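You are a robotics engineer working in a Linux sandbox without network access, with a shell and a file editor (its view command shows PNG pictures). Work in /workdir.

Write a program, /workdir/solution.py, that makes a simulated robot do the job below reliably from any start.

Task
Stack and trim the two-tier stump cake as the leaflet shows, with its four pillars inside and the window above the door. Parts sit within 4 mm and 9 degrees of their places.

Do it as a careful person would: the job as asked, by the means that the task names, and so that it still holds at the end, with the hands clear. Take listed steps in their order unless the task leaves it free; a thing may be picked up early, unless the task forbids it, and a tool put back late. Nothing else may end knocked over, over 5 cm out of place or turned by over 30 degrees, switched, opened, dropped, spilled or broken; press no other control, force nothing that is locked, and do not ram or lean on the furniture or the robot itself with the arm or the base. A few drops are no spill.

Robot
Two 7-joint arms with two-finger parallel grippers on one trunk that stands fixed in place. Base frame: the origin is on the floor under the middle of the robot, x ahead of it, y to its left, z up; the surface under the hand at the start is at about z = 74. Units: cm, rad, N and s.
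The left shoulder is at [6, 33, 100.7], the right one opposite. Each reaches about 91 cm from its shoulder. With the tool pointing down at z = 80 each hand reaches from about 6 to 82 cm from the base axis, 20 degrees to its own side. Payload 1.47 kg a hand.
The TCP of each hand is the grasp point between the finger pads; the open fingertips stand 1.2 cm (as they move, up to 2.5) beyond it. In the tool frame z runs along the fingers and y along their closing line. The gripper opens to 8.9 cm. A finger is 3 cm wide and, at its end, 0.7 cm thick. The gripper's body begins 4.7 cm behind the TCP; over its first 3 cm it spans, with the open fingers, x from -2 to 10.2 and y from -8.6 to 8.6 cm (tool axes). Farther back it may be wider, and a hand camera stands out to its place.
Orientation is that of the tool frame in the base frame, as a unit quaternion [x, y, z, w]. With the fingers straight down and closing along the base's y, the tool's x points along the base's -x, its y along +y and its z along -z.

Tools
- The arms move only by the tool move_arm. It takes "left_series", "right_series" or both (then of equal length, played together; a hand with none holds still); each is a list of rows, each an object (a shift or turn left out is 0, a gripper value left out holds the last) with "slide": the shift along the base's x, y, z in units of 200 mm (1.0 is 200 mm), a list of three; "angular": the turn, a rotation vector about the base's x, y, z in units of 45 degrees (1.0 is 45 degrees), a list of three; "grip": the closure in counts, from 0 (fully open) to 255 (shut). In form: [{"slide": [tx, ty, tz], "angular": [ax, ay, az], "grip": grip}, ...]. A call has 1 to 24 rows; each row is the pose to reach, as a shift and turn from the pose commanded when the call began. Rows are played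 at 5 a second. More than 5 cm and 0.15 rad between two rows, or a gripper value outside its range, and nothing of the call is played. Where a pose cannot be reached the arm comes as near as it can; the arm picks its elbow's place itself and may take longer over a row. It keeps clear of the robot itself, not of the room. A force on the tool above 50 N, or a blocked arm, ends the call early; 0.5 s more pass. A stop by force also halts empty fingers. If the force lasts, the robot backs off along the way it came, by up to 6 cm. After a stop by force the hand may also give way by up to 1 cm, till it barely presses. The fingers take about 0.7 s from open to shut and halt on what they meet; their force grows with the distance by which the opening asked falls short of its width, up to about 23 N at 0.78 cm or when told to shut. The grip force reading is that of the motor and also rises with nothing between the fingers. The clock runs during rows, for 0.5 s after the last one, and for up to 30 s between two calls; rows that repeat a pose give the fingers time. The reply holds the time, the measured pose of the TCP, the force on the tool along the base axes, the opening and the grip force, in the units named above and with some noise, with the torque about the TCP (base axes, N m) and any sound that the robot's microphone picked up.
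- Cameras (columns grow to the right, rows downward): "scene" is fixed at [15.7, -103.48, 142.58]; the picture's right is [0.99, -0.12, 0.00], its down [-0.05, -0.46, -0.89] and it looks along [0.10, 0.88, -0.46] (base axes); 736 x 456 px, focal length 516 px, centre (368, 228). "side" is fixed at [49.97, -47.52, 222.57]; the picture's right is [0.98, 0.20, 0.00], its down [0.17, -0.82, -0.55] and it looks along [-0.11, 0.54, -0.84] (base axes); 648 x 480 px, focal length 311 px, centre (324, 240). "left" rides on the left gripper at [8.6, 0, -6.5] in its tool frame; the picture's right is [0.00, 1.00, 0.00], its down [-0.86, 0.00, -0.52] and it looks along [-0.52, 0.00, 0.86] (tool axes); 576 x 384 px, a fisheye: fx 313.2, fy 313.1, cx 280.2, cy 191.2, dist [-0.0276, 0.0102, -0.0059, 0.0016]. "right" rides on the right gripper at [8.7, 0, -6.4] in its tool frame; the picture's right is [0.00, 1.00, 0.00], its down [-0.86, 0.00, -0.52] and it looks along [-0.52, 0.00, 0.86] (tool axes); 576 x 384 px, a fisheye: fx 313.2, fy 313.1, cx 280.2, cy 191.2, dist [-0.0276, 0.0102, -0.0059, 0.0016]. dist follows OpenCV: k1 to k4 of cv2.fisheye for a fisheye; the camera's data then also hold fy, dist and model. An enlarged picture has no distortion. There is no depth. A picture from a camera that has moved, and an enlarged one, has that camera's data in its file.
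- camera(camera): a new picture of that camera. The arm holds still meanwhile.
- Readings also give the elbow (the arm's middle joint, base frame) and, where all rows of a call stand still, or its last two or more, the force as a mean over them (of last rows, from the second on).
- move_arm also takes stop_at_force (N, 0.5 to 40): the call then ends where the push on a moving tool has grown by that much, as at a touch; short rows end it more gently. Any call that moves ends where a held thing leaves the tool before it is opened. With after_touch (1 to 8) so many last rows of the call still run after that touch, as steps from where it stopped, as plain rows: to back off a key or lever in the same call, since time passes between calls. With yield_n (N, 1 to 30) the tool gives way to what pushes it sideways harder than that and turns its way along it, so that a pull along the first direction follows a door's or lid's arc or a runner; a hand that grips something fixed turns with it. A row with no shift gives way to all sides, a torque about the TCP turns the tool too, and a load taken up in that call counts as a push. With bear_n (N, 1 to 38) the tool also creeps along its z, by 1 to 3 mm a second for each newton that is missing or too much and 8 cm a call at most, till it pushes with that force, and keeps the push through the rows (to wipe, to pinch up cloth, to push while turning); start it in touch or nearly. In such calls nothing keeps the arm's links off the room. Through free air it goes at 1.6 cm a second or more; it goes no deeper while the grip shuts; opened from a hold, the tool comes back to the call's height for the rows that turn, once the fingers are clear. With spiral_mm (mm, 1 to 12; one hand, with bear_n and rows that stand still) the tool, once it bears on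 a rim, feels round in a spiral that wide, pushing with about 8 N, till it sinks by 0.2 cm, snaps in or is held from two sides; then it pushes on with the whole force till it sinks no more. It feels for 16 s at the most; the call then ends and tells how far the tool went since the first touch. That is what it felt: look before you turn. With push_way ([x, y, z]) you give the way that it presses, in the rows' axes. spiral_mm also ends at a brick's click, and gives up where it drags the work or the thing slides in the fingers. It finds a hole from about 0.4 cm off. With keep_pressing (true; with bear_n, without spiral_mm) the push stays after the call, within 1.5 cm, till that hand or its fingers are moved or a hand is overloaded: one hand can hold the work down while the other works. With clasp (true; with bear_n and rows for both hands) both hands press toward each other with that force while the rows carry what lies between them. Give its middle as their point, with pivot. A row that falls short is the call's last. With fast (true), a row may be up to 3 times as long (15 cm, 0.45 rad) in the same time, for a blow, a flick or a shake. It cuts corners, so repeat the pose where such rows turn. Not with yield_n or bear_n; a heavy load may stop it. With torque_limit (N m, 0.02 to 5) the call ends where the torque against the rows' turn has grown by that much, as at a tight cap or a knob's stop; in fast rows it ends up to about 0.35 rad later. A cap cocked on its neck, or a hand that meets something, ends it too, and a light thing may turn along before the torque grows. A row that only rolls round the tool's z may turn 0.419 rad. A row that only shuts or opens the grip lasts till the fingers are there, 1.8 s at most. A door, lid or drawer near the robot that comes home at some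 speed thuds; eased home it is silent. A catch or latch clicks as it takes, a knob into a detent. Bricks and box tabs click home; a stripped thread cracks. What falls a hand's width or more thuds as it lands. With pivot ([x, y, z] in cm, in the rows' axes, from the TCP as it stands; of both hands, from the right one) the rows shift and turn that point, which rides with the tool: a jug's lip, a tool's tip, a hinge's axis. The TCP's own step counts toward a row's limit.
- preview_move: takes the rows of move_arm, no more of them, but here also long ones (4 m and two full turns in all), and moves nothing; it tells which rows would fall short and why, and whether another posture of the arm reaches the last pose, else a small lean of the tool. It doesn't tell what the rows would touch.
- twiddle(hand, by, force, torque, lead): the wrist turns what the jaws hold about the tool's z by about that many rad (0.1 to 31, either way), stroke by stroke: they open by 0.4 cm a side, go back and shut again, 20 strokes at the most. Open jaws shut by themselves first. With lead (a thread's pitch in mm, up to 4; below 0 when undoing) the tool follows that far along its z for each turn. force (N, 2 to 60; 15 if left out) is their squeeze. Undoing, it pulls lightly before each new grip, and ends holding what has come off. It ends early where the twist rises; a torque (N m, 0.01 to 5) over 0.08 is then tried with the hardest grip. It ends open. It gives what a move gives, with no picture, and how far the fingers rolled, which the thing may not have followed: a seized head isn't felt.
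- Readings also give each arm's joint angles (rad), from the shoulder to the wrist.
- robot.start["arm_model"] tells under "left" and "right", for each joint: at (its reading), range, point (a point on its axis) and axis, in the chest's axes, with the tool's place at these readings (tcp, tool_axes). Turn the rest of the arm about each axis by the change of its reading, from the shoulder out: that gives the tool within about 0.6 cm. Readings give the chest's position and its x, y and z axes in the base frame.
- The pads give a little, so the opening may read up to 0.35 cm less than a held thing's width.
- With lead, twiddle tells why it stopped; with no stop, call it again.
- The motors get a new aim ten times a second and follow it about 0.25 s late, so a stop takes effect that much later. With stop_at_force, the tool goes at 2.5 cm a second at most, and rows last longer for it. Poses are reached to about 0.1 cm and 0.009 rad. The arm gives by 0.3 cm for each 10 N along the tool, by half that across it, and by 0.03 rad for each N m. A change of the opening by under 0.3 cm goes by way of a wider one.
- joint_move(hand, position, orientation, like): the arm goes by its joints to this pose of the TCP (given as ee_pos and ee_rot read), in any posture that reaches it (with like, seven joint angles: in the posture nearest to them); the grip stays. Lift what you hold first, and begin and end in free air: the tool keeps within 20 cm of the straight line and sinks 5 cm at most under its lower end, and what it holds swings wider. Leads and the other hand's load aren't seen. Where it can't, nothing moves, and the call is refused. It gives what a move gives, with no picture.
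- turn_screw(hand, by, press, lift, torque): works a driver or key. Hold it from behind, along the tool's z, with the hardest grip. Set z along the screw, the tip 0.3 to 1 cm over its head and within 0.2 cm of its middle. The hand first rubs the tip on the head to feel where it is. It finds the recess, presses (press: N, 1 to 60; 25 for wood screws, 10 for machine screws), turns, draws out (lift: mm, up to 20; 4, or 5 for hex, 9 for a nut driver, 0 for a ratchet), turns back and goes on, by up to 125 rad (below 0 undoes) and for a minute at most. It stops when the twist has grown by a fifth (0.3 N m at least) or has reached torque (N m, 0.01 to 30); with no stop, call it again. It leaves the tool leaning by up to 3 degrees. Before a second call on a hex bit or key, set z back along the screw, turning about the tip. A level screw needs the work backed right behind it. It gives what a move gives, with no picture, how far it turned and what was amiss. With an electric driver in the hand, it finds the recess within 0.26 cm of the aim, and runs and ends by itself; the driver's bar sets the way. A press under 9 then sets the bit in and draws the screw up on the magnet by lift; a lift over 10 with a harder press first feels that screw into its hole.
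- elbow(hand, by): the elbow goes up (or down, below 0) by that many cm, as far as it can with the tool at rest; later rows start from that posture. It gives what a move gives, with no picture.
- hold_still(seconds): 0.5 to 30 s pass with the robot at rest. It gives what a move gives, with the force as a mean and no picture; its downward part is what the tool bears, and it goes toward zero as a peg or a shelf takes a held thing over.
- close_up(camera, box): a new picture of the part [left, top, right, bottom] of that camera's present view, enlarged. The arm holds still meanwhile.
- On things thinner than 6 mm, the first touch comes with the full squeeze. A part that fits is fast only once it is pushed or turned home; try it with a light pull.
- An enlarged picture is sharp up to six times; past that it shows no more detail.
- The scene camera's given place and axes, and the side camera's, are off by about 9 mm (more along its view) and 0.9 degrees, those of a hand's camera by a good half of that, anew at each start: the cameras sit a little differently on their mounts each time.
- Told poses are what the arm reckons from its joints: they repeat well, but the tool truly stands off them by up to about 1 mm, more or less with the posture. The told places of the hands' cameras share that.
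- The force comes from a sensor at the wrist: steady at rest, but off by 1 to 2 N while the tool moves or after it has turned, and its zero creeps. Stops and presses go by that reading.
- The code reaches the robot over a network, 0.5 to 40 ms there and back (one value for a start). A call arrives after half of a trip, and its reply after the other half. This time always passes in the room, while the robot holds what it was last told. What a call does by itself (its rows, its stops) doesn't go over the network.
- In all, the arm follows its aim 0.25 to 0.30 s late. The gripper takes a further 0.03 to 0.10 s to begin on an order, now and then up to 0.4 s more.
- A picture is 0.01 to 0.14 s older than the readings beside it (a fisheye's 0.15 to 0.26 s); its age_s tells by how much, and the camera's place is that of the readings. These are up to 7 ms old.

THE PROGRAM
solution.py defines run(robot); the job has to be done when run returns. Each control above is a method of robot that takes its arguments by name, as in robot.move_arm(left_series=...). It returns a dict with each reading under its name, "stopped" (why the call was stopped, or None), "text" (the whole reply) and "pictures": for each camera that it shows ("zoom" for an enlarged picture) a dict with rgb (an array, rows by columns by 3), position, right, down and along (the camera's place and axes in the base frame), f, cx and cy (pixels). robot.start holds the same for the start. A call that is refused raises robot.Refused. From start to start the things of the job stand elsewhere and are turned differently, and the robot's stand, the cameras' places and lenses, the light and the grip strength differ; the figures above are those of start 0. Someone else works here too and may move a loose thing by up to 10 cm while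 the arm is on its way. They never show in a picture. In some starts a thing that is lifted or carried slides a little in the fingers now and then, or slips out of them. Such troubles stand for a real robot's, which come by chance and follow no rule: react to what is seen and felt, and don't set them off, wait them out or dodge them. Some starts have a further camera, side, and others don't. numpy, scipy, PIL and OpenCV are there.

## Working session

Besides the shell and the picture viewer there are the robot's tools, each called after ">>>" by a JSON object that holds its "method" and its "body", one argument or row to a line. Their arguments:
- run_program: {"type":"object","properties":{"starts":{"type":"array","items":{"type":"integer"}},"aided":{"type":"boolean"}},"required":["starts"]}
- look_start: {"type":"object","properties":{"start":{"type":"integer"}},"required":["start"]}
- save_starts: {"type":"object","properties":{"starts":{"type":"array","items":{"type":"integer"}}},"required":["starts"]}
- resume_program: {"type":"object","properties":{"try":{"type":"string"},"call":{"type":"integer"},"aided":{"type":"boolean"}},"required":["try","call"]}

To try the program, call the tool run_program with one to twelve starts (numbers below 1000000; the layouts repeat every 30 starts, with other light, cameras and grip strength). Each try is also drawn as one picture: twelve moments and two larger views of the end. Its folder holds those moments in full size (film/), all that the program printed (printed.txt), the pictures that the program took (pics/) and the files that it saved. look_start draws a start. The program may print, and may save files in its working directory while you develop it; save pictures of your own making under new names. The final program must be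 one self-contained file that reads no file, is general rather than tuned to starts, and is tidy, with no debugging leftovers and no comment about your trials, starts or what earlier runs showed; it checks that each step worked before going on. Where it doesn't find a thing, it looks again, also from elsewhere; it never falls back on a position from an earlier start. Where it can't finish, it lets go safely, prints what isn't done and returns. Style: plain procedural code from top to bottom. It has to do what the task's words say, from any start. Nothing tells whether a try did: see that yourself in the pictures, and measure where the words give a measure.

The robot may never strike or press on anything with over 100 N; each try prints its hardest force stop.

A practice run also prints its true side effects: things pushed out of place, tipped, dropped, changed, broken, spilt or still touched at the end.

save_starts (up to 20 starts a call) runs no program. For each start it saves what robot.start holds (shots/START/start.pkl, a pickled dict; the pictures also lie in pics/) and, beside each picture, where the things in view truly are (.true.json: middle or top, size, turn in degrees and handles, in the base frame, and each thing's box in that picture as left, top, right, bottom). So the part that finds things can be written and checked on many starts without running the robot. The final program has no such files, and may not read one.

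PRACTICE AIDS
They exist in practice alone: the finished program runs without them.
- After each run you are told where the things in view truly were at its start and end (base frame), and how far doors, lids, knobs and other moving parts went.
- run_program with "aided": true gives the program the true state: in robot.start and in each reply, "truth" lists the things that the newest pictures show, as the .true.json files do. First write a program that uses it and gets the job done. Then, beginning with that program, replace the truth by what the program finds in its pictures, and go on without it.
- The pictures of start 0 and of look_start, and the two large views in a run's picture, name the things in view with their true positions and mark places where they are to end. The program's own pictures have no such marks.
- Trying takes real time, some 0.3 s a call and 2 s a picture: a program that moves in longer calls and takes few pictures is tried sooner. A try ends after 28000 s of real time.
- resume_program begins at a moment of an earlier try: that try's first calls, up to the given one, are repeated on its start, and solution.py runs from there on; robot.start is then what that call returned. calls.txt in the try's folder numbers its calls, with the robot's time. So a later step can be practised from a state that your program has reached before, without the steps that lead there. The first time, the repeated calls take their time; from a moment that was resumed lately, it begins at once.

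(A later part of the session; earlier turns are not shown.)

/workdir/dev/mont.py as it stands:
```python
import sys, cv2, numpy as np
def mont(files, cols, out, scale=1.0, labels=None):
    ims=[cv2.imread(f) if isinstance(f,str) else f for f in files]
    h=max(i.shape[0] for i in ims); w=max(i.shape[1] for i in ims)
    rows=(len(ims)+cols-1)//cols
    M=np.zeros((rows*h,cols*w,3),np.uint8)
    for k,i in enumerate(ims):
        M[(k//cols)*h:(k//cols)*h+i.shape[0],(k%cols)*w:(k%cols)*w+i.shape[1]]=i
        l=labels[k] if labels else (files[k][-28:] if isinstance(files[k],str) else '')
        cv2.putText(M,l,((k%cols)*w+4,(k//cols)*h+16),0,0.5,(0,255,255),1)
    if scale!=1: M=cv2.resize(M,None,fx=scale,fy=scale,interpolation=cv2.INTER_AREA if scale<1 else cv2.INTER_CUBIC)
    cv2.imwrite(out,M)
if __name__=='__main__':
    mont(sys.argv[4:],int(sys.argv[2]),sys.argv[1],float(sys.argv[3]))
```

View /tmp/m1.png

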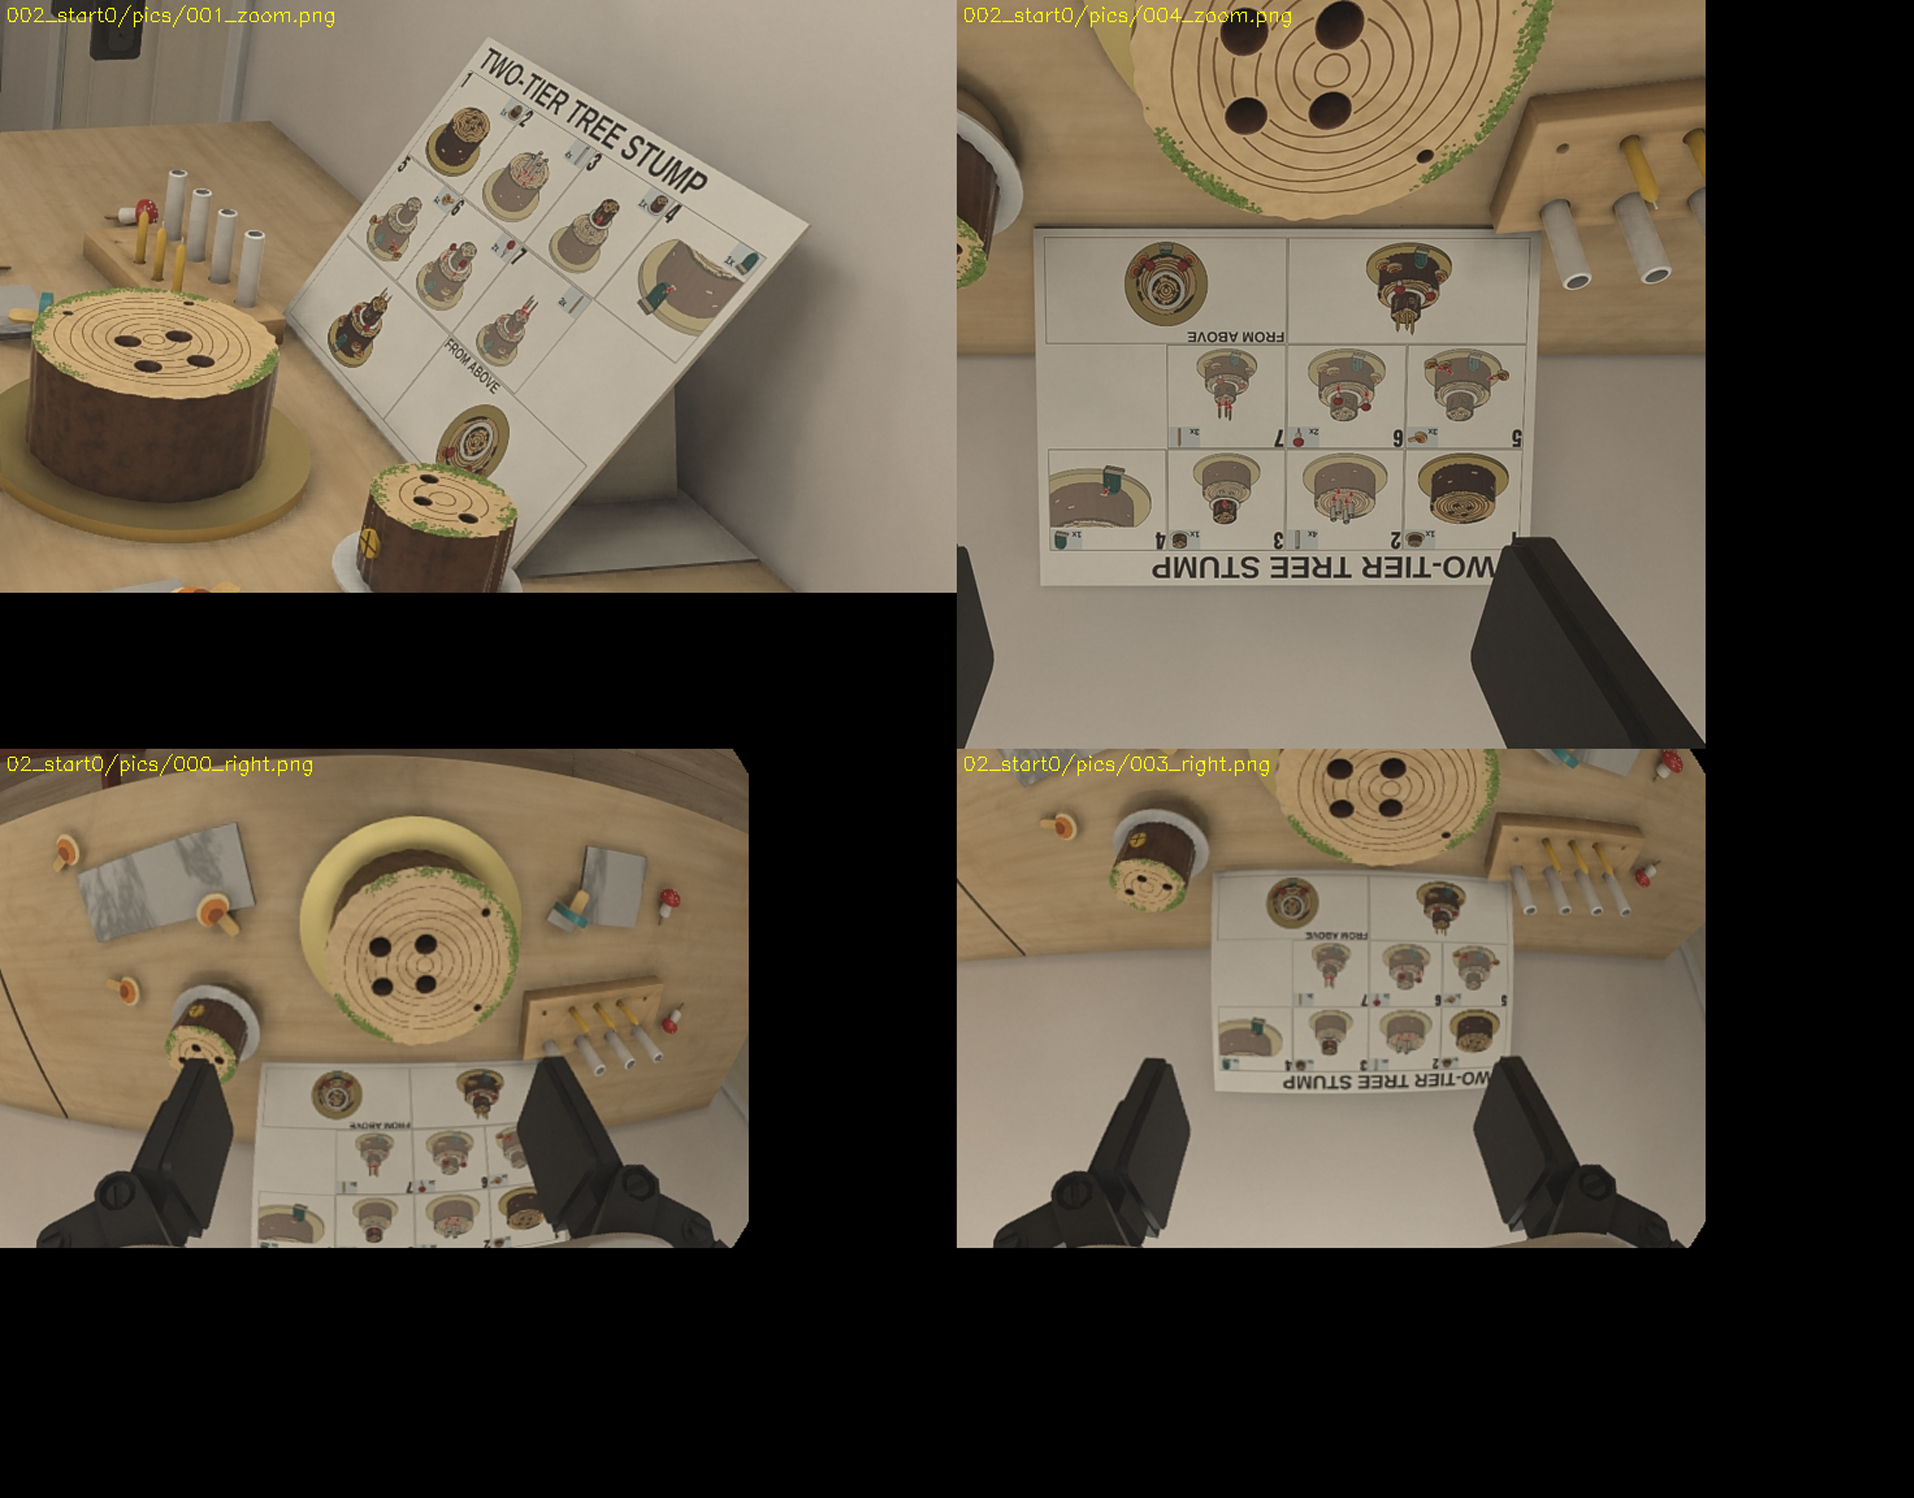

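View /workdir/runs/002_start0/film.png

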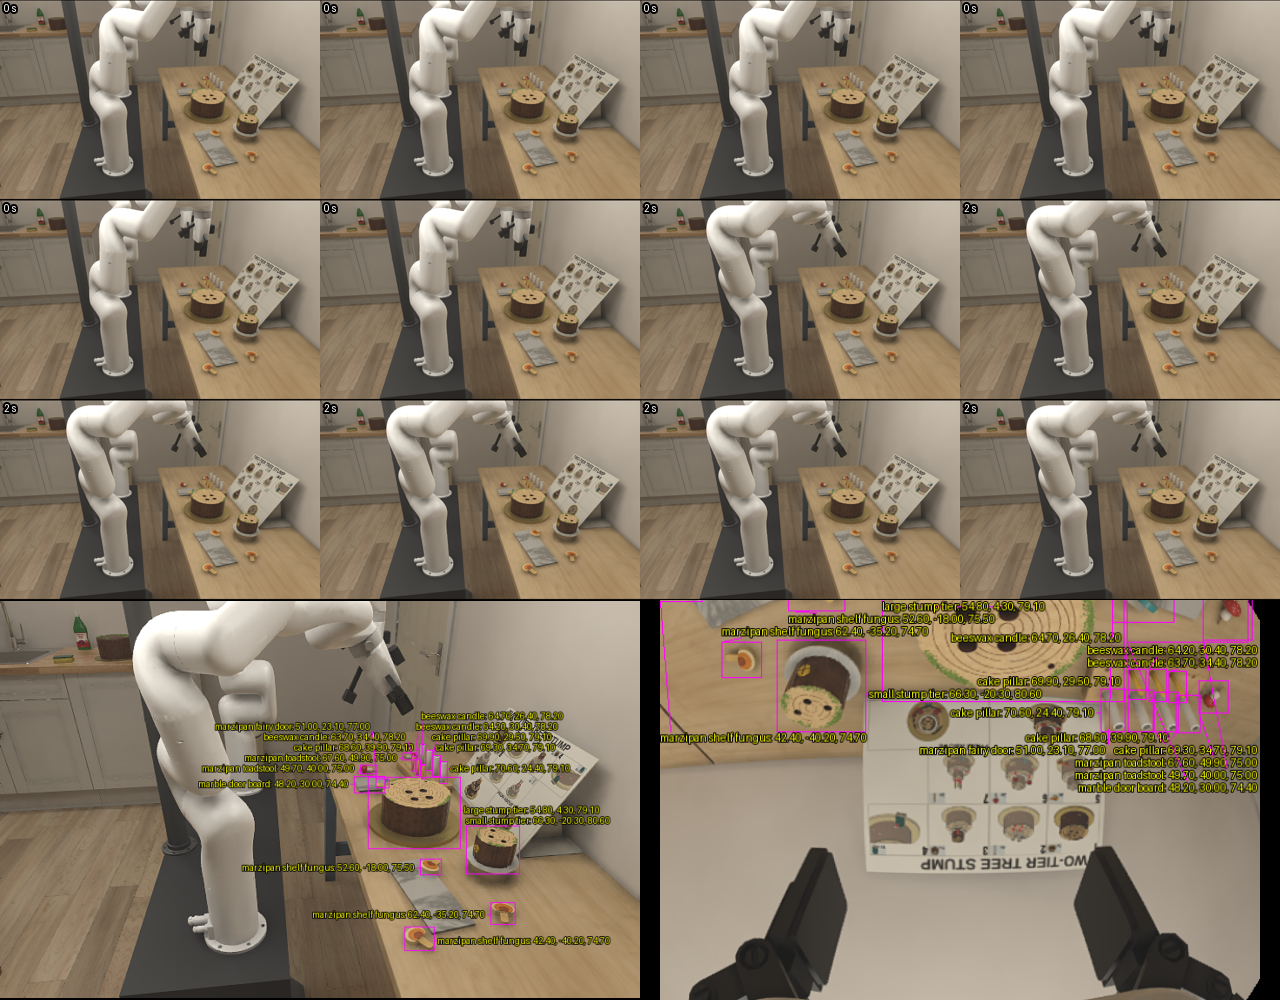

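```bash
cd /workdir; cat > solution.py <<'E'
def run(robot):
    r=robot.move_arm(right_series=[{"slide":[0.1*i,0.03*i,-0.08*i],"angular":[0,-0.13*i,0]} for i in range(1,6)]); print(r['text'], r['pictures'].keys())
    r=robot.camera(camera="right")
    for y in (50,120,190):
        for x in (140,235,330):
            r=robot.close_up(camera="right", box=[x,y,x+114,y+76])
E
cat > dev/truth.py <<'E'
import json,glob,pickle
for s in range(20):
    T={}
    for f in glob.glob(f'/workdir/shots/{s}/pics/*.true.json'):
        for t in json.load(open(f))['things']:
            T[(t['name'],tuple(t['centre']))]=t
    d=pickle.load(open(f'/workdir/shots/{s}/start.pkl','rb'))
    print('START',s,list(d['pictures']),d['left_ee_pos'],d['right_ee_pos'],d['chest position'],d['left_joint angles'],d['right_joint angles'])
    for nm in ['large stump tier','small stump tier','cake pillar','beeswax candle','marzipan toadstool','marzipan shelf fungus','marzipan fairy door']:
        ts=[t for k,t in T.items() if k[0]==nm]
        if nm in('cake pillar','beeswax candle'): ts=sorted(ts,key=lambda t:t['centre'][1]); ts=[ts[0],ts[-1]]
        print('  ',nm[-8:],' | '.join(f"{t['centre']} y{t['yaw']:.0f} t{t['tilt']}" for t in ts))
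E
python3 dev/truth.py
```

```text
START 0 ['scene', 'right', 'left', 'side'] [49.3, 43.74, 109.29] [46.25, -1.2, 111.28] [0.02, 0.0, 100.7] [-1.515, -0.279, 1.1, 1.791, 0.251, 1.484, 2.688] [0.45, 0.145, 0.246, 1.452, -0.035, 1.55, -2.449]
   ump tier [54.8, 4.3, 79.1] y-176 t0
   ump tier [66.3, -20.3, 80.6] y-86 t0
   e pillar [70.6, 24.4, 79.1] y-83 t0 | [68.6, 39.9, 79.1] y-83 t0
   x candle [64.7, 26.4, 78.2] y-83 t0 | [63.7, 34.4, 78.2] y-83 t0
   oadstool [67.6, 49.9, 75.0] y49 t73 | [49.7, 40.0, 75.0] y96 t73
   f fungus [62.4, -35.2, 74.7] y160 t0 | [52.6, -18.0, 75.5] y-52 t0 | [42.4, -40.2, 74.7] y-146 t0
   iry door [51.0, 23.1, 77.0] y69 t14
START 1 ['scene', 'right', 'left', 'side'] [34.66, 18.18, 110.75] [37.29, -11.96, 111.14] [0.0, -0.02, 100.69] [1.093, -0.583, -0.426, 2.108, -0.229, 1.574, -2.414] [0.946, -0.347, -0.283, 1.96, -0.096, 1.517, -2.457]
   ump tier [46.5, -5.0, 79.1] y-92 t0
   ump tier [50.9, -36.1, 80.6] y-88 t0
   e pillar [59.7, 15.7, 79.1] y-88 t0 | [59.3, 31.3, 79.1] y-88 t0
   x candle [54.1, 18.3, 78.2] y-88 t0 | [53.9, 26.3, 78.2] y-88 t0
   oadstool [30.6, 14.4, 75.0] y-157 t73 | [45.9, 37.7, 75.0] y122 t73
   f fungus [35.5, -32.6, 75.5] y176 t0 | [27.9, -41.0, 74.7] y-78 t0 | [38.4, -51.8, 74.7] y-147 t0
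   iry door [40.7, 29.1, 76.6] y-159 t0
START 2 ['scene', 'right', 'left', 'side'] [28.6, 66.07, 106.98] [38.76, -5.58, 110.72] [0.01, -0.01, 100.7] [-0.485, -0.291, -0.414, 2.018, -0.119, 1.396, 2.279] [0.63, -0.166, 0.059, 1.817, 0.01, 1.491, -2.454]
   ump tier [59.9, 4.0, 79.1] y-91 t0
   ump tier [65.3, -22.0, 80.6] y-69 t0
   e pillar [63.7, 24.5, 79.1] y-93 t0 | [64.4, 40.1, 79.1] y-93 t0
   x candle [58.2, 27.6, 78.2] y-93 t0 | [58.6, 35.6, 78.2] y-93 t0
   oadstool [47.6, 29.8, 75.8] y166 t72 | [71.5, 33.8, 75.0] y11 t73
   f fungus [46.7, -36.9, 75.2] y96 t18 | [47.5, -29.6, 75.7] y-110 t19 | [59.1, -36.5, 75.3] y47 t12
   iry door [40.2, 13.2, 76.6] y60 t0
START 3 ['scene', 'right', 'left', 'side'] [43.91, 68.02, 99.64] [43.78, -15.0, 102.69] [-0.01, -0.01, 100.7] [-0.436, 0.145, -0.33, 1.789, 0.049, 1.215, 2.36] [1.454, -0.339, -0.881, 2.075, -0.271, 1.297, -2.466]
   ump tier [52.7, -10.0, 79.1] y-90 t0
   ump tier [61.5, -38.8, 80.6] y-97 t0
   e pillar [63.5, 12.0, 79.1] y-84 t0 | [61.8, 27.5, 79.1] y-84 t0
   x candle [57.7, 14.2, 78.2] y-84 t0 | [56.8, 22.1, 78.2] y-84 t0
   oadstool [63.1, 6.1, 75.0] y100 t73 | [43.8, 24.6, 75.5] y91 t63
   f fungus [33.6, -28.0, 74.7] y-105 t0 | [44.4, -28.2, 75.5] y168 t0 | [46.9, -58.7, 74.7] y-165 t0
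   iry door [38.5, 21.7, 77.4] y26 t0
START 4 ['scene', 'right', 'left', 'side'] [37.49, 27.11, 111.99] [38.37, -7.84, 111.75] [0.0, -0.01, 100.71] [1.463, -0.866, -0.723, 2.037, -0.545, 1.791, -2.328] [0.754, -0.22, -0.08, 1.841, -0.017, 1.518, -2.464]
   ump tier [52.0, -0.1, 79.1] y-89 t0
   ump tier [61.6, -31.9, 80.6] y-111 t0
   e pillar [63.8, 25.3, 79.1] y-88 t0 | [63.2, 40.9, 79.1] y-88 t0
   x candle [58.1, 27.9, 78.2] y-88 t0 | [57.8, 35.9, 78.2] y-88 t0
   oadstool [35.6, 28.8, 75.0] y47 t73 | [49.1, 18.5, 75.0] y178 t73
   f fungus [33.0, -9.4, 74.7] y39 t0 | [58.1, -17.8, 74.7] y-90 t0 | [47.9, -45.7, 74.7] y179 t0
   iry door [47.7, 37.6, 76.6] y-144 t0
START 5 ['scene', 'right', 'left', 'side'] [42.89, 40.21, 107.5] [39.16, 0.77, 111.24] [-0.01, -0.0, 100.68] [-0.918, -0.431, 0.578, 2.072, 0.232, 1.44, 2.728] [0.716, -0.005, 0.079, 1.63, 0.0, 1.517, -2.347]
   ump tier [52.5, 11.1, 79.1] y-92 t0
   ump tier [60.8, -17.6, 80.6] y-96 t0
   e pillar [62.3, 30.2, 79.1] y-96 t0 | [63.8, 45.7, 79.1] y-96 t0
   x candle [57.0, 33.5, 78.2] y-96 t0 | [57.8, 41.5, 78.2] y-96 t0
   oadstool [47.7, 55.4, 75.0] y-46 t73 | [44.4, 36.1, 75.8] y-17 t72
   f fungus [35.5, -6.8, 75.1] y100 t17 | [34.6, -21.2, 75.2] y177 t12 | [61.6, -29.9, 74.7] y-78 t0
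   iry door [37.9, 42.5, 75.9] y37 t43
START 6 ['scene', 'right', 'left', 'side'] [39.85, 23.51, 106.86] [45.21, -10.11, 104.48] [-0.01, -0.01, 100.71] [1.29, -0.649, -0.735, 2.145, -0.417, 1.513, -2.449] [0.45, -0.089, 0.073, 1.916, 0.007, 1.312, -2.618]
   ump tier [58.5, -3.9, 79.1] y-90 t0
   ump tier [59.6, -26.2, 80.6] y-87 t0
   e pillar [66.6, 16.3, 79.1] y-86 t0 | [65.5, 31.8, 79.1] y-86 t0
   x candle [60.9, 18.7, 78.2] y-86 t0 | [60.3, 26.7, 78.2] y-86 t0
   oadstool [46.9, 38.6, 75.0] y-97 t73 | [38.9, 7.3, 75.0] y170 t73
   f fungus [39.0, -5.6, 74.7] y-28 t0 | [39.8, -17.3, 74.7] y-117 t0 | [51.0, -47.1, 75.5] y-33 t0
   iry door [45.4, 14.4, 76.6] y19 t0
START 7 ['scene', 'right', 'left', 'side'] [40.19, 23.05, 103.91] [38.28, -8.43, 107.14] [-0.02, -0.01, 100.7] [1.323, -0.661, -0.785, 2.22, -0.454, 1.435, -2.424] [0.792, -0.251, -0.124, 2.002, -0.031, 1.389, -2.463]
   ump tier [51.8, 3.6, 79.1] y-90 t0
   ump tier [58.1, -26.0, 80.6] y-66 t0
   e pillar [60.1, 23.2, 79.1] y-93 t0 | [60.9, 38.8, 79.1] y-93 t0
   x candle [54.6, 26.3, 78.2] y-93 t0 | [55.1, 34.3, 78.2] y-93 t0
   oadstool [34.4, 17.8, 75.0] y164 t73 | [41.4, 20.7, 75.0] y105 t73
   f fungus [33.9, -36.5, 74.7] y41 t0 | [39.5, -25.1, 75.5] y74 t0 | [33.8, -13.2, 74.7] y89 t0
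   iry door [56.4, 48.5, 76.6] y-69 t0
START 8 ['scene', 'right', 'left', 'side'] [42.52, 41.0, 104.96] [39.08, -2.76, 105.11] [0.02, 0.02, 100.7] [-0.534, -0.372, 0.267, 2.159, 0.098, 1.344, 2.834] [0.681, -0.106, 0.056, 1.918, 0.007, 1.332, -2.407]
   ump tier [58.9, 6.7, 79.1] y-91 t0
   ump tier [63.2, -20.4, 80.6] y-98 t0
   e pillar [68.2, 26.6, 79.1] y-86 t0 | [67.2, 42.2, 79.1] y-86 t0
   x candle [62.4, 29.1, 78.2] y-86 t0 | [61.9, 37.1, 78.2] y-86 t0
   oadstool [48.6, 26.7, 75.8] y-120 t73 | [40.7, 27.2, 75.3] y-129 t83
   f fungus [39.1, -25.9, 74.7] y-29 t0 | [43.3, -12.0, 75.5] y173 t0 | [50.2, -34.4, 75.5] y-140 t0
   iry door [45.3, 41.3, 76.6] y80 t0
START 9 ['scene', 'right', 'left', 'side'] [41.56, 39.13, 105.79] [38.93, -3.84, 108.69] [0.01, -0.0, 100.68] [-1.004, -0.532, 0.646, 2.161, 0.314, 1.426, 2.669] [0.625, -0.131, 0.091, 1.84, 0.012, 1.433, -2.429]
   ump tier [59.0, 9.9, 79.1] y-96 t0
   ump tier [60.0, -20.3, 80.6] y-72 t0
   e pillar [64.6, 35.2, 79.1] y-86 t0 | [63.5, 50.8, 79.1] y-86 t0
   x candle [58.8, 37.6, 78.2] y-86 t0 | [58.2, 45.6, 78.2] y-86 t0
   oadstool [70.3, 27.4, 75.0] y94 t73 | [75.0, 43.0, 75.0] y-108 t73
   f fungus [46.1, -38.3, 74.7] y-41 t0 | [38.8, 4.9, 74.7] y-88 t0 | [57.3, -36.9, 74.7] y178 t0
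   iry door [39.7, 15.9, 76.6] y-176 t0
START 10 ['scene', 'right', 'left', 'side'] [36.9, 34.27, 108.3] [46.13, -3.22, 101.95] [0.01, 0.01, 100.7] [1.014, -0.82, -0.663, 2.194, -0.468, 1.646, -2.651] [0.436, 0.075, 0.211, 1.805, -0.017, 1.264, -2.491]
   ump tier [47.4, 4.5, 79.1] y-89 t0
   ump tier [53.9, -18.8, 80.6] y-77 t0
   e pillar [54.8, 26.3, 79.1] y-84 t0 | [53.2, 41.8, 79.1] y-84 t0
   x candle [48.9, 28.5, 78.2] y-84 t0 | [48.1, 36.5, 78.2] y-84 t0
   oadstool [33.9, 42.1, 75.0] y-129 t73 | [62.6, 34.9, 75.0] y-163 t73
   f fungus [29.0, -0.1, 74.7] y27 t0 | [29.4, -12.0, 75.1] y-166 t6 | [36.3, -29.6, 75.5] y44 t0
   iry door [32.4, 22.6, 76.6] y85 t0
START 11 ['scene', 'right', 'left', 'side'] [42.92, 31.85, 102.34] [45.59, -8.09, 104.71] [-0.02, 0.03, 100.69] [-0.997, -0.592, 0.819, 2.224, 0.426, 1.365, 2.779] [0.49, -0.042, 0.07, 1.857, 0.002, 1.325, -2.581]
   ump tier [58.4, 6.2, 79.1] y-88 t0
   ump tier [64.5, -18.2, 80.6] y-72 t0
   e pillar [65.9, 25.9, 79.1] y-90 t0 | [65.8, 41.5, 79.1] y-90 t0
   x candle [60.3, 28.7, 78.2] y-90 t0 | [60.2, 36.7, 78.2] y-90 t0
   oadstool [39.2, 26.9, 75.0] y-145 t73 | [78.0, 31.1, 75.0] y96 t73
   f fungus [39.0, 15.8, 74.7] y-40 t0 | [41.9, -41.6, 74.7] y71 t0 | [46.7, -26.8, 75.5] y-20 t0
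   iry door [48.4, 40.8, 76.6] y84 t0
START 12 ['scene', 'right', 'left', 'side'] [36.89, 13.15, 109.99] [42.18, -19.07, 105.25] [-0.01, 0.01, 100.69] [1.063, -0.405, -0.384, 2.025, -0.148, 1.496, -2.423] [1.431, -0.52, -0.84, 2.094, -0.384, 1.422, -2.421]
   ump tier [42.4, -9.3, 79.1] y174 t0
   ump tier [57.1, -32.0, 80.6] y-91 t0
   e pillar [61.0, 10.7, 79.1] y-90 t0 | [61.0, 26.3, 79.1] y-90 t0
   x candle [55.4, 13.5, 78.2] y-90 t0 | [55.4, 21.5, 78.2] y-90 t0
   oadstool [63.0, -5.5, 75.0] y23 t73 | [62.3, 36.1, 75.0] y120 t73
   f fungus [64.8, -45.9, 74.7] y-58 t0 | [52.9, -44.9, 74.7] y150 t0 | [36.2, -33.0, 75.4] y-51 t12
   iry door [40.9, 22.3, 77.0] y134 t17
START 13 ['scene', 'right', 'left', 'side'] [41.87, 19.72, 106.68] [44.2, -13.72, 104.52] [-0.0, -0.0, 100.7] [1.491, -0.578, -0.859, 2.063, -0.428, 1.489, -2.384] [1.051, -0.204, -0.527, 2.0, -0.105, 1.319, -2.583]
   ump tier [53.8, -3.7, 79.1] y-88 t0
   ump tier [58.6, -35.7, 80.6] y-107 t0
   e pillar [61.7, 15.6, 79.1] y-85 t0 | [60.4, 31.1, 79.1] y-85 t0
   x candle [55.9, 17.9, 78.2] y-85 t0 | [55.2, 25.9, 78.2] y-85 t0
   oadstool [35.3, 11.1, 75.0] y64 t73 | [34.1, -5.2, 75.0] y50 t73
   f fungus [47.7, -23.2, 75.5] y-58 t0 | [36.0, -46.2, 75.3] y-167 t13 | [34.3, -17.8, 74.7] y-84 t0
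   iry door [40.1, 31.5, 76.6] y-155 t0
START 14 ['scene', 'right', 'left', 'side'] [45.3, 38.87, 109.3] [38.86, -5.28, 107.43] [-0.01, 0.02, 100.71] [-0.967, -0.363, 0.667, 1.953, 0.222, 1.482, 2.789] [0.63, -0.169, 0.065, 1.916, 0.01, 1.393, -2.449]
   ump tier [62.7, 5.0, 79.1] y-90 t0
   ump tier [70.6, -19.5, 80.6] y-86 t0
   e pillar [70.5, 25.2, 79.1] y-89 t0 | [70.3, 40.8, 79.1] y-89 t0
   x candle [64.9, 28.0, 78.2] y-89 t0 | [64.8, 36.0, 78.2] y-89 t0
   oadstool [86.1, 31.9, 75.0] y62 t73 | [52.5, 35.9, 75.8] y76 t72
   f fungus [47.3, -13.6, 75.5] y-108 t0 | [44.5, 15.6, 74.7] y81 t0 | [43.7, -25.4, 74.7] y-31 t0
   iry door [57.0, 22.9, 77.0] y87 t16
START 15 ['scene', 'right', 'left', 'side'] [36.92, 35.77, 109.26] [46.25, -2.37, 105.86] [-0.0, -0.01, 100.68] [-0.915, -0.703, 0.545, 2.178, 0.342, 1.592, 2.667] [0.433, 0.093, 0.23, 1.67, -0.021, 1.381, -2.473]
   ump tier [46.4, 5.5, 79.1] y-85 t0
   ump tier [56.0, -18.9, 80.6] y-83 t0
   e pillar [53.1, 29.6, 79.1] y-98 t0 | [55.1, 45.1, 79.1] y-98 t0
   x candle [47.9, 33.1, 78.2] y-98 t0 | [49.0, 41.1, 78.2] y-98 t0
   oadstool [27.5, 27.1, 75.0] y-149 t73 | [67.7, 39.1, 75.0] y-18 t73
   f fungus [43.3, -19.5, 75.3] y-164 t21 | [30.1, -17.9, 75.0] y111 t13 | [37.8, -33.8, 75.5] y145 t0
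   iry door [36.5, 37.7, 77.4] y-51 t0
START 16 ['scene', 'right', 'left', 'side'] [41.77, 33.26, 102.85] [38.53, -7.02, 109.9] [-0.0, -0.01, 100.69] [-1.019, -0.635, 0.785, 2.241, 0.44, 1.398, 2.721] [0.67, -0.206, 0.003, 1.881, 0.0, 1.466, -2.468]
   ump tier [59.8, 8.7, 79.1] y-88 t0
   ump tier [63.9, -22.5, 80.6] y-112 t0
   e pillar [64.8, 31.8, 79.1] y-93 t0 | [65.5, 47.4, 79.1] y-93 t0
   x candle [59.3, 34.9, 78.2] y-93 t0 | [59.7, 42.9, 78.2] y-93 t0
   oadstool [79.1, 38.2, 75.0] y112 t73 | [41.2, 23.7, 75.0] y87 t73
   f fungus [42.4, -36.1, 74.7] y29 t0 | [43.8, -22.5, 75.5] y25 t0 | [39.0, 0.7, 74.7] y127 t0
   iry door [47.7, 34.1, 77.4] y-153 t0
START 17 ['scene', 'right', 'left', 'side'] [48.33, 42.85, 106.41] [46.11, -3.78, 102.34] [-0.0, -0.01, 100.69] [-0.887, -0.187, 0.595, 1.925, 0.106, 1.372, 2.822] [0.452, 0.063, 0.183, 1.805, -0.012, 1.276, -2.503]
   ump tier [54.0, 4.0, 79.1] y-88 t0
   ump tier [56.9, -37.7, 77.6] y151 t0
   e pillar [64.3, 24.6, 79.1] y-90 t0 | [64.5, 40.2, 79.1] y-90 t0
   x candle [58.8, 27.5, 78.2] y-90 t0 | [58.8, 35.5, 78.2] y-90 t0
   oadstool [50.6, 47.1, 75.0] y-81 t73 | [34.5, 20.0, 75.0] y15 t73
   f fungus [35.3, 6.6, 74.7] y150 t0 | [45.8, -23.5, 75.5] y-52 t0 | [41.1, -35.9, 75.5] y135 t0
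   iry door [49.6, 32.9, 77.4] y-131 t0
START 18 ['scene', 'right', 'left', 'side'] [40.59, 28.95, 103.96] [53.98, -2.65, 104.4] [-0.0, -0.01, 100.69] [0.843, -0.55, -0.572, 2.25, -0.291, 1.375, -2.742] [0.127, 0.358, 0.555, 1.414, -0.188, 1.422, -2.459]
   ump tier [52.3, 5.4, 79.1] y-90 t0
   ump tier [57.3, -23.6, 80.6] y-95 t0
   e pillar [62.1, 25.2, 79.1] y-88 t0 | [61.6, 40.8, 79.1] y-88 t0
   x candle [56.4, 27.8, 78.2] y-88 t0 | [56.2, 35.8, 78.2] y-88 t0
   oadstool [49.6, 29.0, 75.5] y-95 t63 | [36.0, 37.0, 75.0] y-109 t73
   f fungus [37.1, -41.8, 74.7] y-51 t0 | [40.8, -11.9, 75.5] y-92 t0 | [57.4, -38.0, 74.7] y-19 t0
   iry door [33.7, 13.7, 76.6] y167 t0
START 19 ['scene', 'right', 'left', 'side'] [38.21, 26.04, 107.63] [39.0, -3.39, 106.27] [-0.0, -0.02, 100.71] [1.312, -0.778, -0.728, 2.168, -0.487, 1.604, -2.41] [0.656, -0.124, 0.07, 1.902, 0.007, 1.361, -2.417]
   ump tier [62.0, 5.8, 79.1] y-87 t0
   ump tier [70.7, -19.4, 80.6] y-89 t0
   e pillar [74.6, 27.8, 79.1] y-86 t0 | [73.6, 43.4, 79.1] y-86 t0
   x candle [68.8, 30.3, 78.2] y-86 t0 | [68.3, 38.2, 78.2] y-86 t0
   oadstool [47.3, 43.2, 75.0] y-43 t73 | [57.6, 27.6, 75.8] y-141 t73
   f fungus [72.0, -31.3, 74.7] y-127 t0 | [45.9, -26.4, 75.1] y-102 t6 | [58.0, -27.3, 75.4] y131 t14
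   iry door [43.1, 10.1, 76.6] y4 t0
```

>>> {"method": "run_program", "body": {
  "starts": [0],
  "aided": true
}}

```text
start 0: the program ran to its end; ended at 2 s after 11 calls; force stops 0; side effects: none; picture: runs/003_start0/film.png
truly, at the start (base frame, cm): large stump tier middle [54.8, 4.3, 79.1], turned -176.0 degrees; cake pillar middle [68.6, 39.9, 79.1], turned -83.0 degrees; cake pillar middle [69.3, 34.7, 79.1], turned -83.0 degrees; cake pillar middle [69.9, 29.5, 79.1], turned -83.0 degrees; cake pillar middle [70.6, 24.4, 79.1], turned -83.0 degrees; small stump tier middle [66.3, -20.3, 80.6], turned -86.0 degrees; beeswax candle middle [63.7, 34.4, 78.2], turned -83.0 degrees; beeswax candle middle [64.2, 30.4, 78.2], turned -83.0 degrees; beeswax candle middle [64.7, 26.4, 78.2], turned -83.0 degrees; marzipan toadstool middle [67.6, 49.9, 75.0], turned 49.0 degrees; marzipan toadstool middle [49.7, 40.0, 75.0], turned 96.0 degrees; marzipan shelf fungus middle [62.4, -35.2, 74.7], turned 160.0 degrees; marzipan shelf fungus middle [52.6, -18.0, 75.5], turned -52.0 degrees; marzipan shelf fungus middle [42.4, -40.2, 74.7], turned -146.0 degrees; marzipan fairy door middle [51.0, 23.1, 77.0], turned 69.0 degrees; marble door board middle [48.2, 30.0, 74.4], turned -90.0 degrees
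truly, at the end (base frame, cm): large stump tier middle [54.8, 4.3, 79.1], turned -176.0 degrees; cake pillar middle [68.6, 39.9, 79.1], turned -83.0 degrees; cake pillar middle [69.3, 34.7, 79.1], turned -83.0 degrees; cake pillar middle [69.9, 29.5, 79.1], turned -83.0 degrees; cake pillar middle [70.6, 24.4, 79.1], turned -83.0 degrees; small stump tier middle [66.3, -20.3, 80.6], turned -86.0 degrees; beeswax candle middle [63.7, 34.4, 78.2], turned -83.0 degrees; beeswax candle middle [64.2, 30.4, 78.2], turned -83.0 degrees; beeswax candle middle [64.7, 26.4, 78.2], turned -83.0 degrees; marzipan toadstool middle [67.6, 49.9, 75.0], turned 49.0 degrees; marzipan toadstool middle [49.7, 40.0, 75.0], turned 96.0 degrees; marzipan shelf fungus middle [62.4, -35.2, 74.7], turned 160.0 degrees; marzipan shelf fungus middle [52.6, -18.0, 75.5], turned -52.0 degrees; marzipan shelf fungus middle [42.4, -40.2, 74.7], turned -146.0 degrees; marzipan fairy door middle [51.0, 23.1, 77.0], turned 69.0 degrees; stump cake leaflet middle [84.6, 5.0, 87.3], turned -90.0 degrees
time_s: 1.6
left_ee_pos: [49.3, 43.74, 109.29]
left_ee_rot: [0.0, 1.0, -0.001, 0.0]
left_wrist_force: [0.0, -0.1, -0.1]
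left_ft_torque: [0.01, -0.01, 0.0]
left_opening: 8.88
left_grip_force: 0.1
left_joint angles: [-1.515, -0.279, 1.1, 1.791, 0.251, 1.484, 2.688]
left_elbow: [10.29, 26.89, 129.5]
right_ee_pos: [56.27, 1.82, 103.35]
right_ee_rot: [-0.001, 0.968, 0.0, 0.251]
right_wrist_force: [0.3, 0.0, 0.1]
right_ft_torque: [0.0, 0.05, 0.01]
right_opening: 8.88
right_grip_force: 0.1
right_joint angles: [0.496, 0.175, 0.216, 1.791, -0.487, 0.838, -2.175]
right_elbow: [14.4, -27.2, 128.71]
right joints allow a turn about the tool's z of: [5.236, -0.873]
chest position: [0.02, 0.0, 100.7]
chest axes: [[1.0, 0.0, 0.0], [0.0, 1.0, 0.0], [0.0, 0.0, 1.0]] dict_keys([])
```

```bash
cd /workdir; python3 - <<'E'
import sys; sys.path.insert(0,'dev')
from mont import *
import glob
fs=sorted(glob.glob('runs/003_start0/pics/*zoom.png'))[::-1]
mont([cv2.rotate(cv2.imread(f),cv2.ROTATE_180) for f in fs],3,'/tmp/m1.png',1.1)
mont(['shots/17/pics/000_right.png','shots/17/pics/000_scene.png','shots/12/pics/000_right.png','shots/12/pics/000_scene.png'],2,'/tmp/m2.png',1.0)
E
```

```text
(no output)
```

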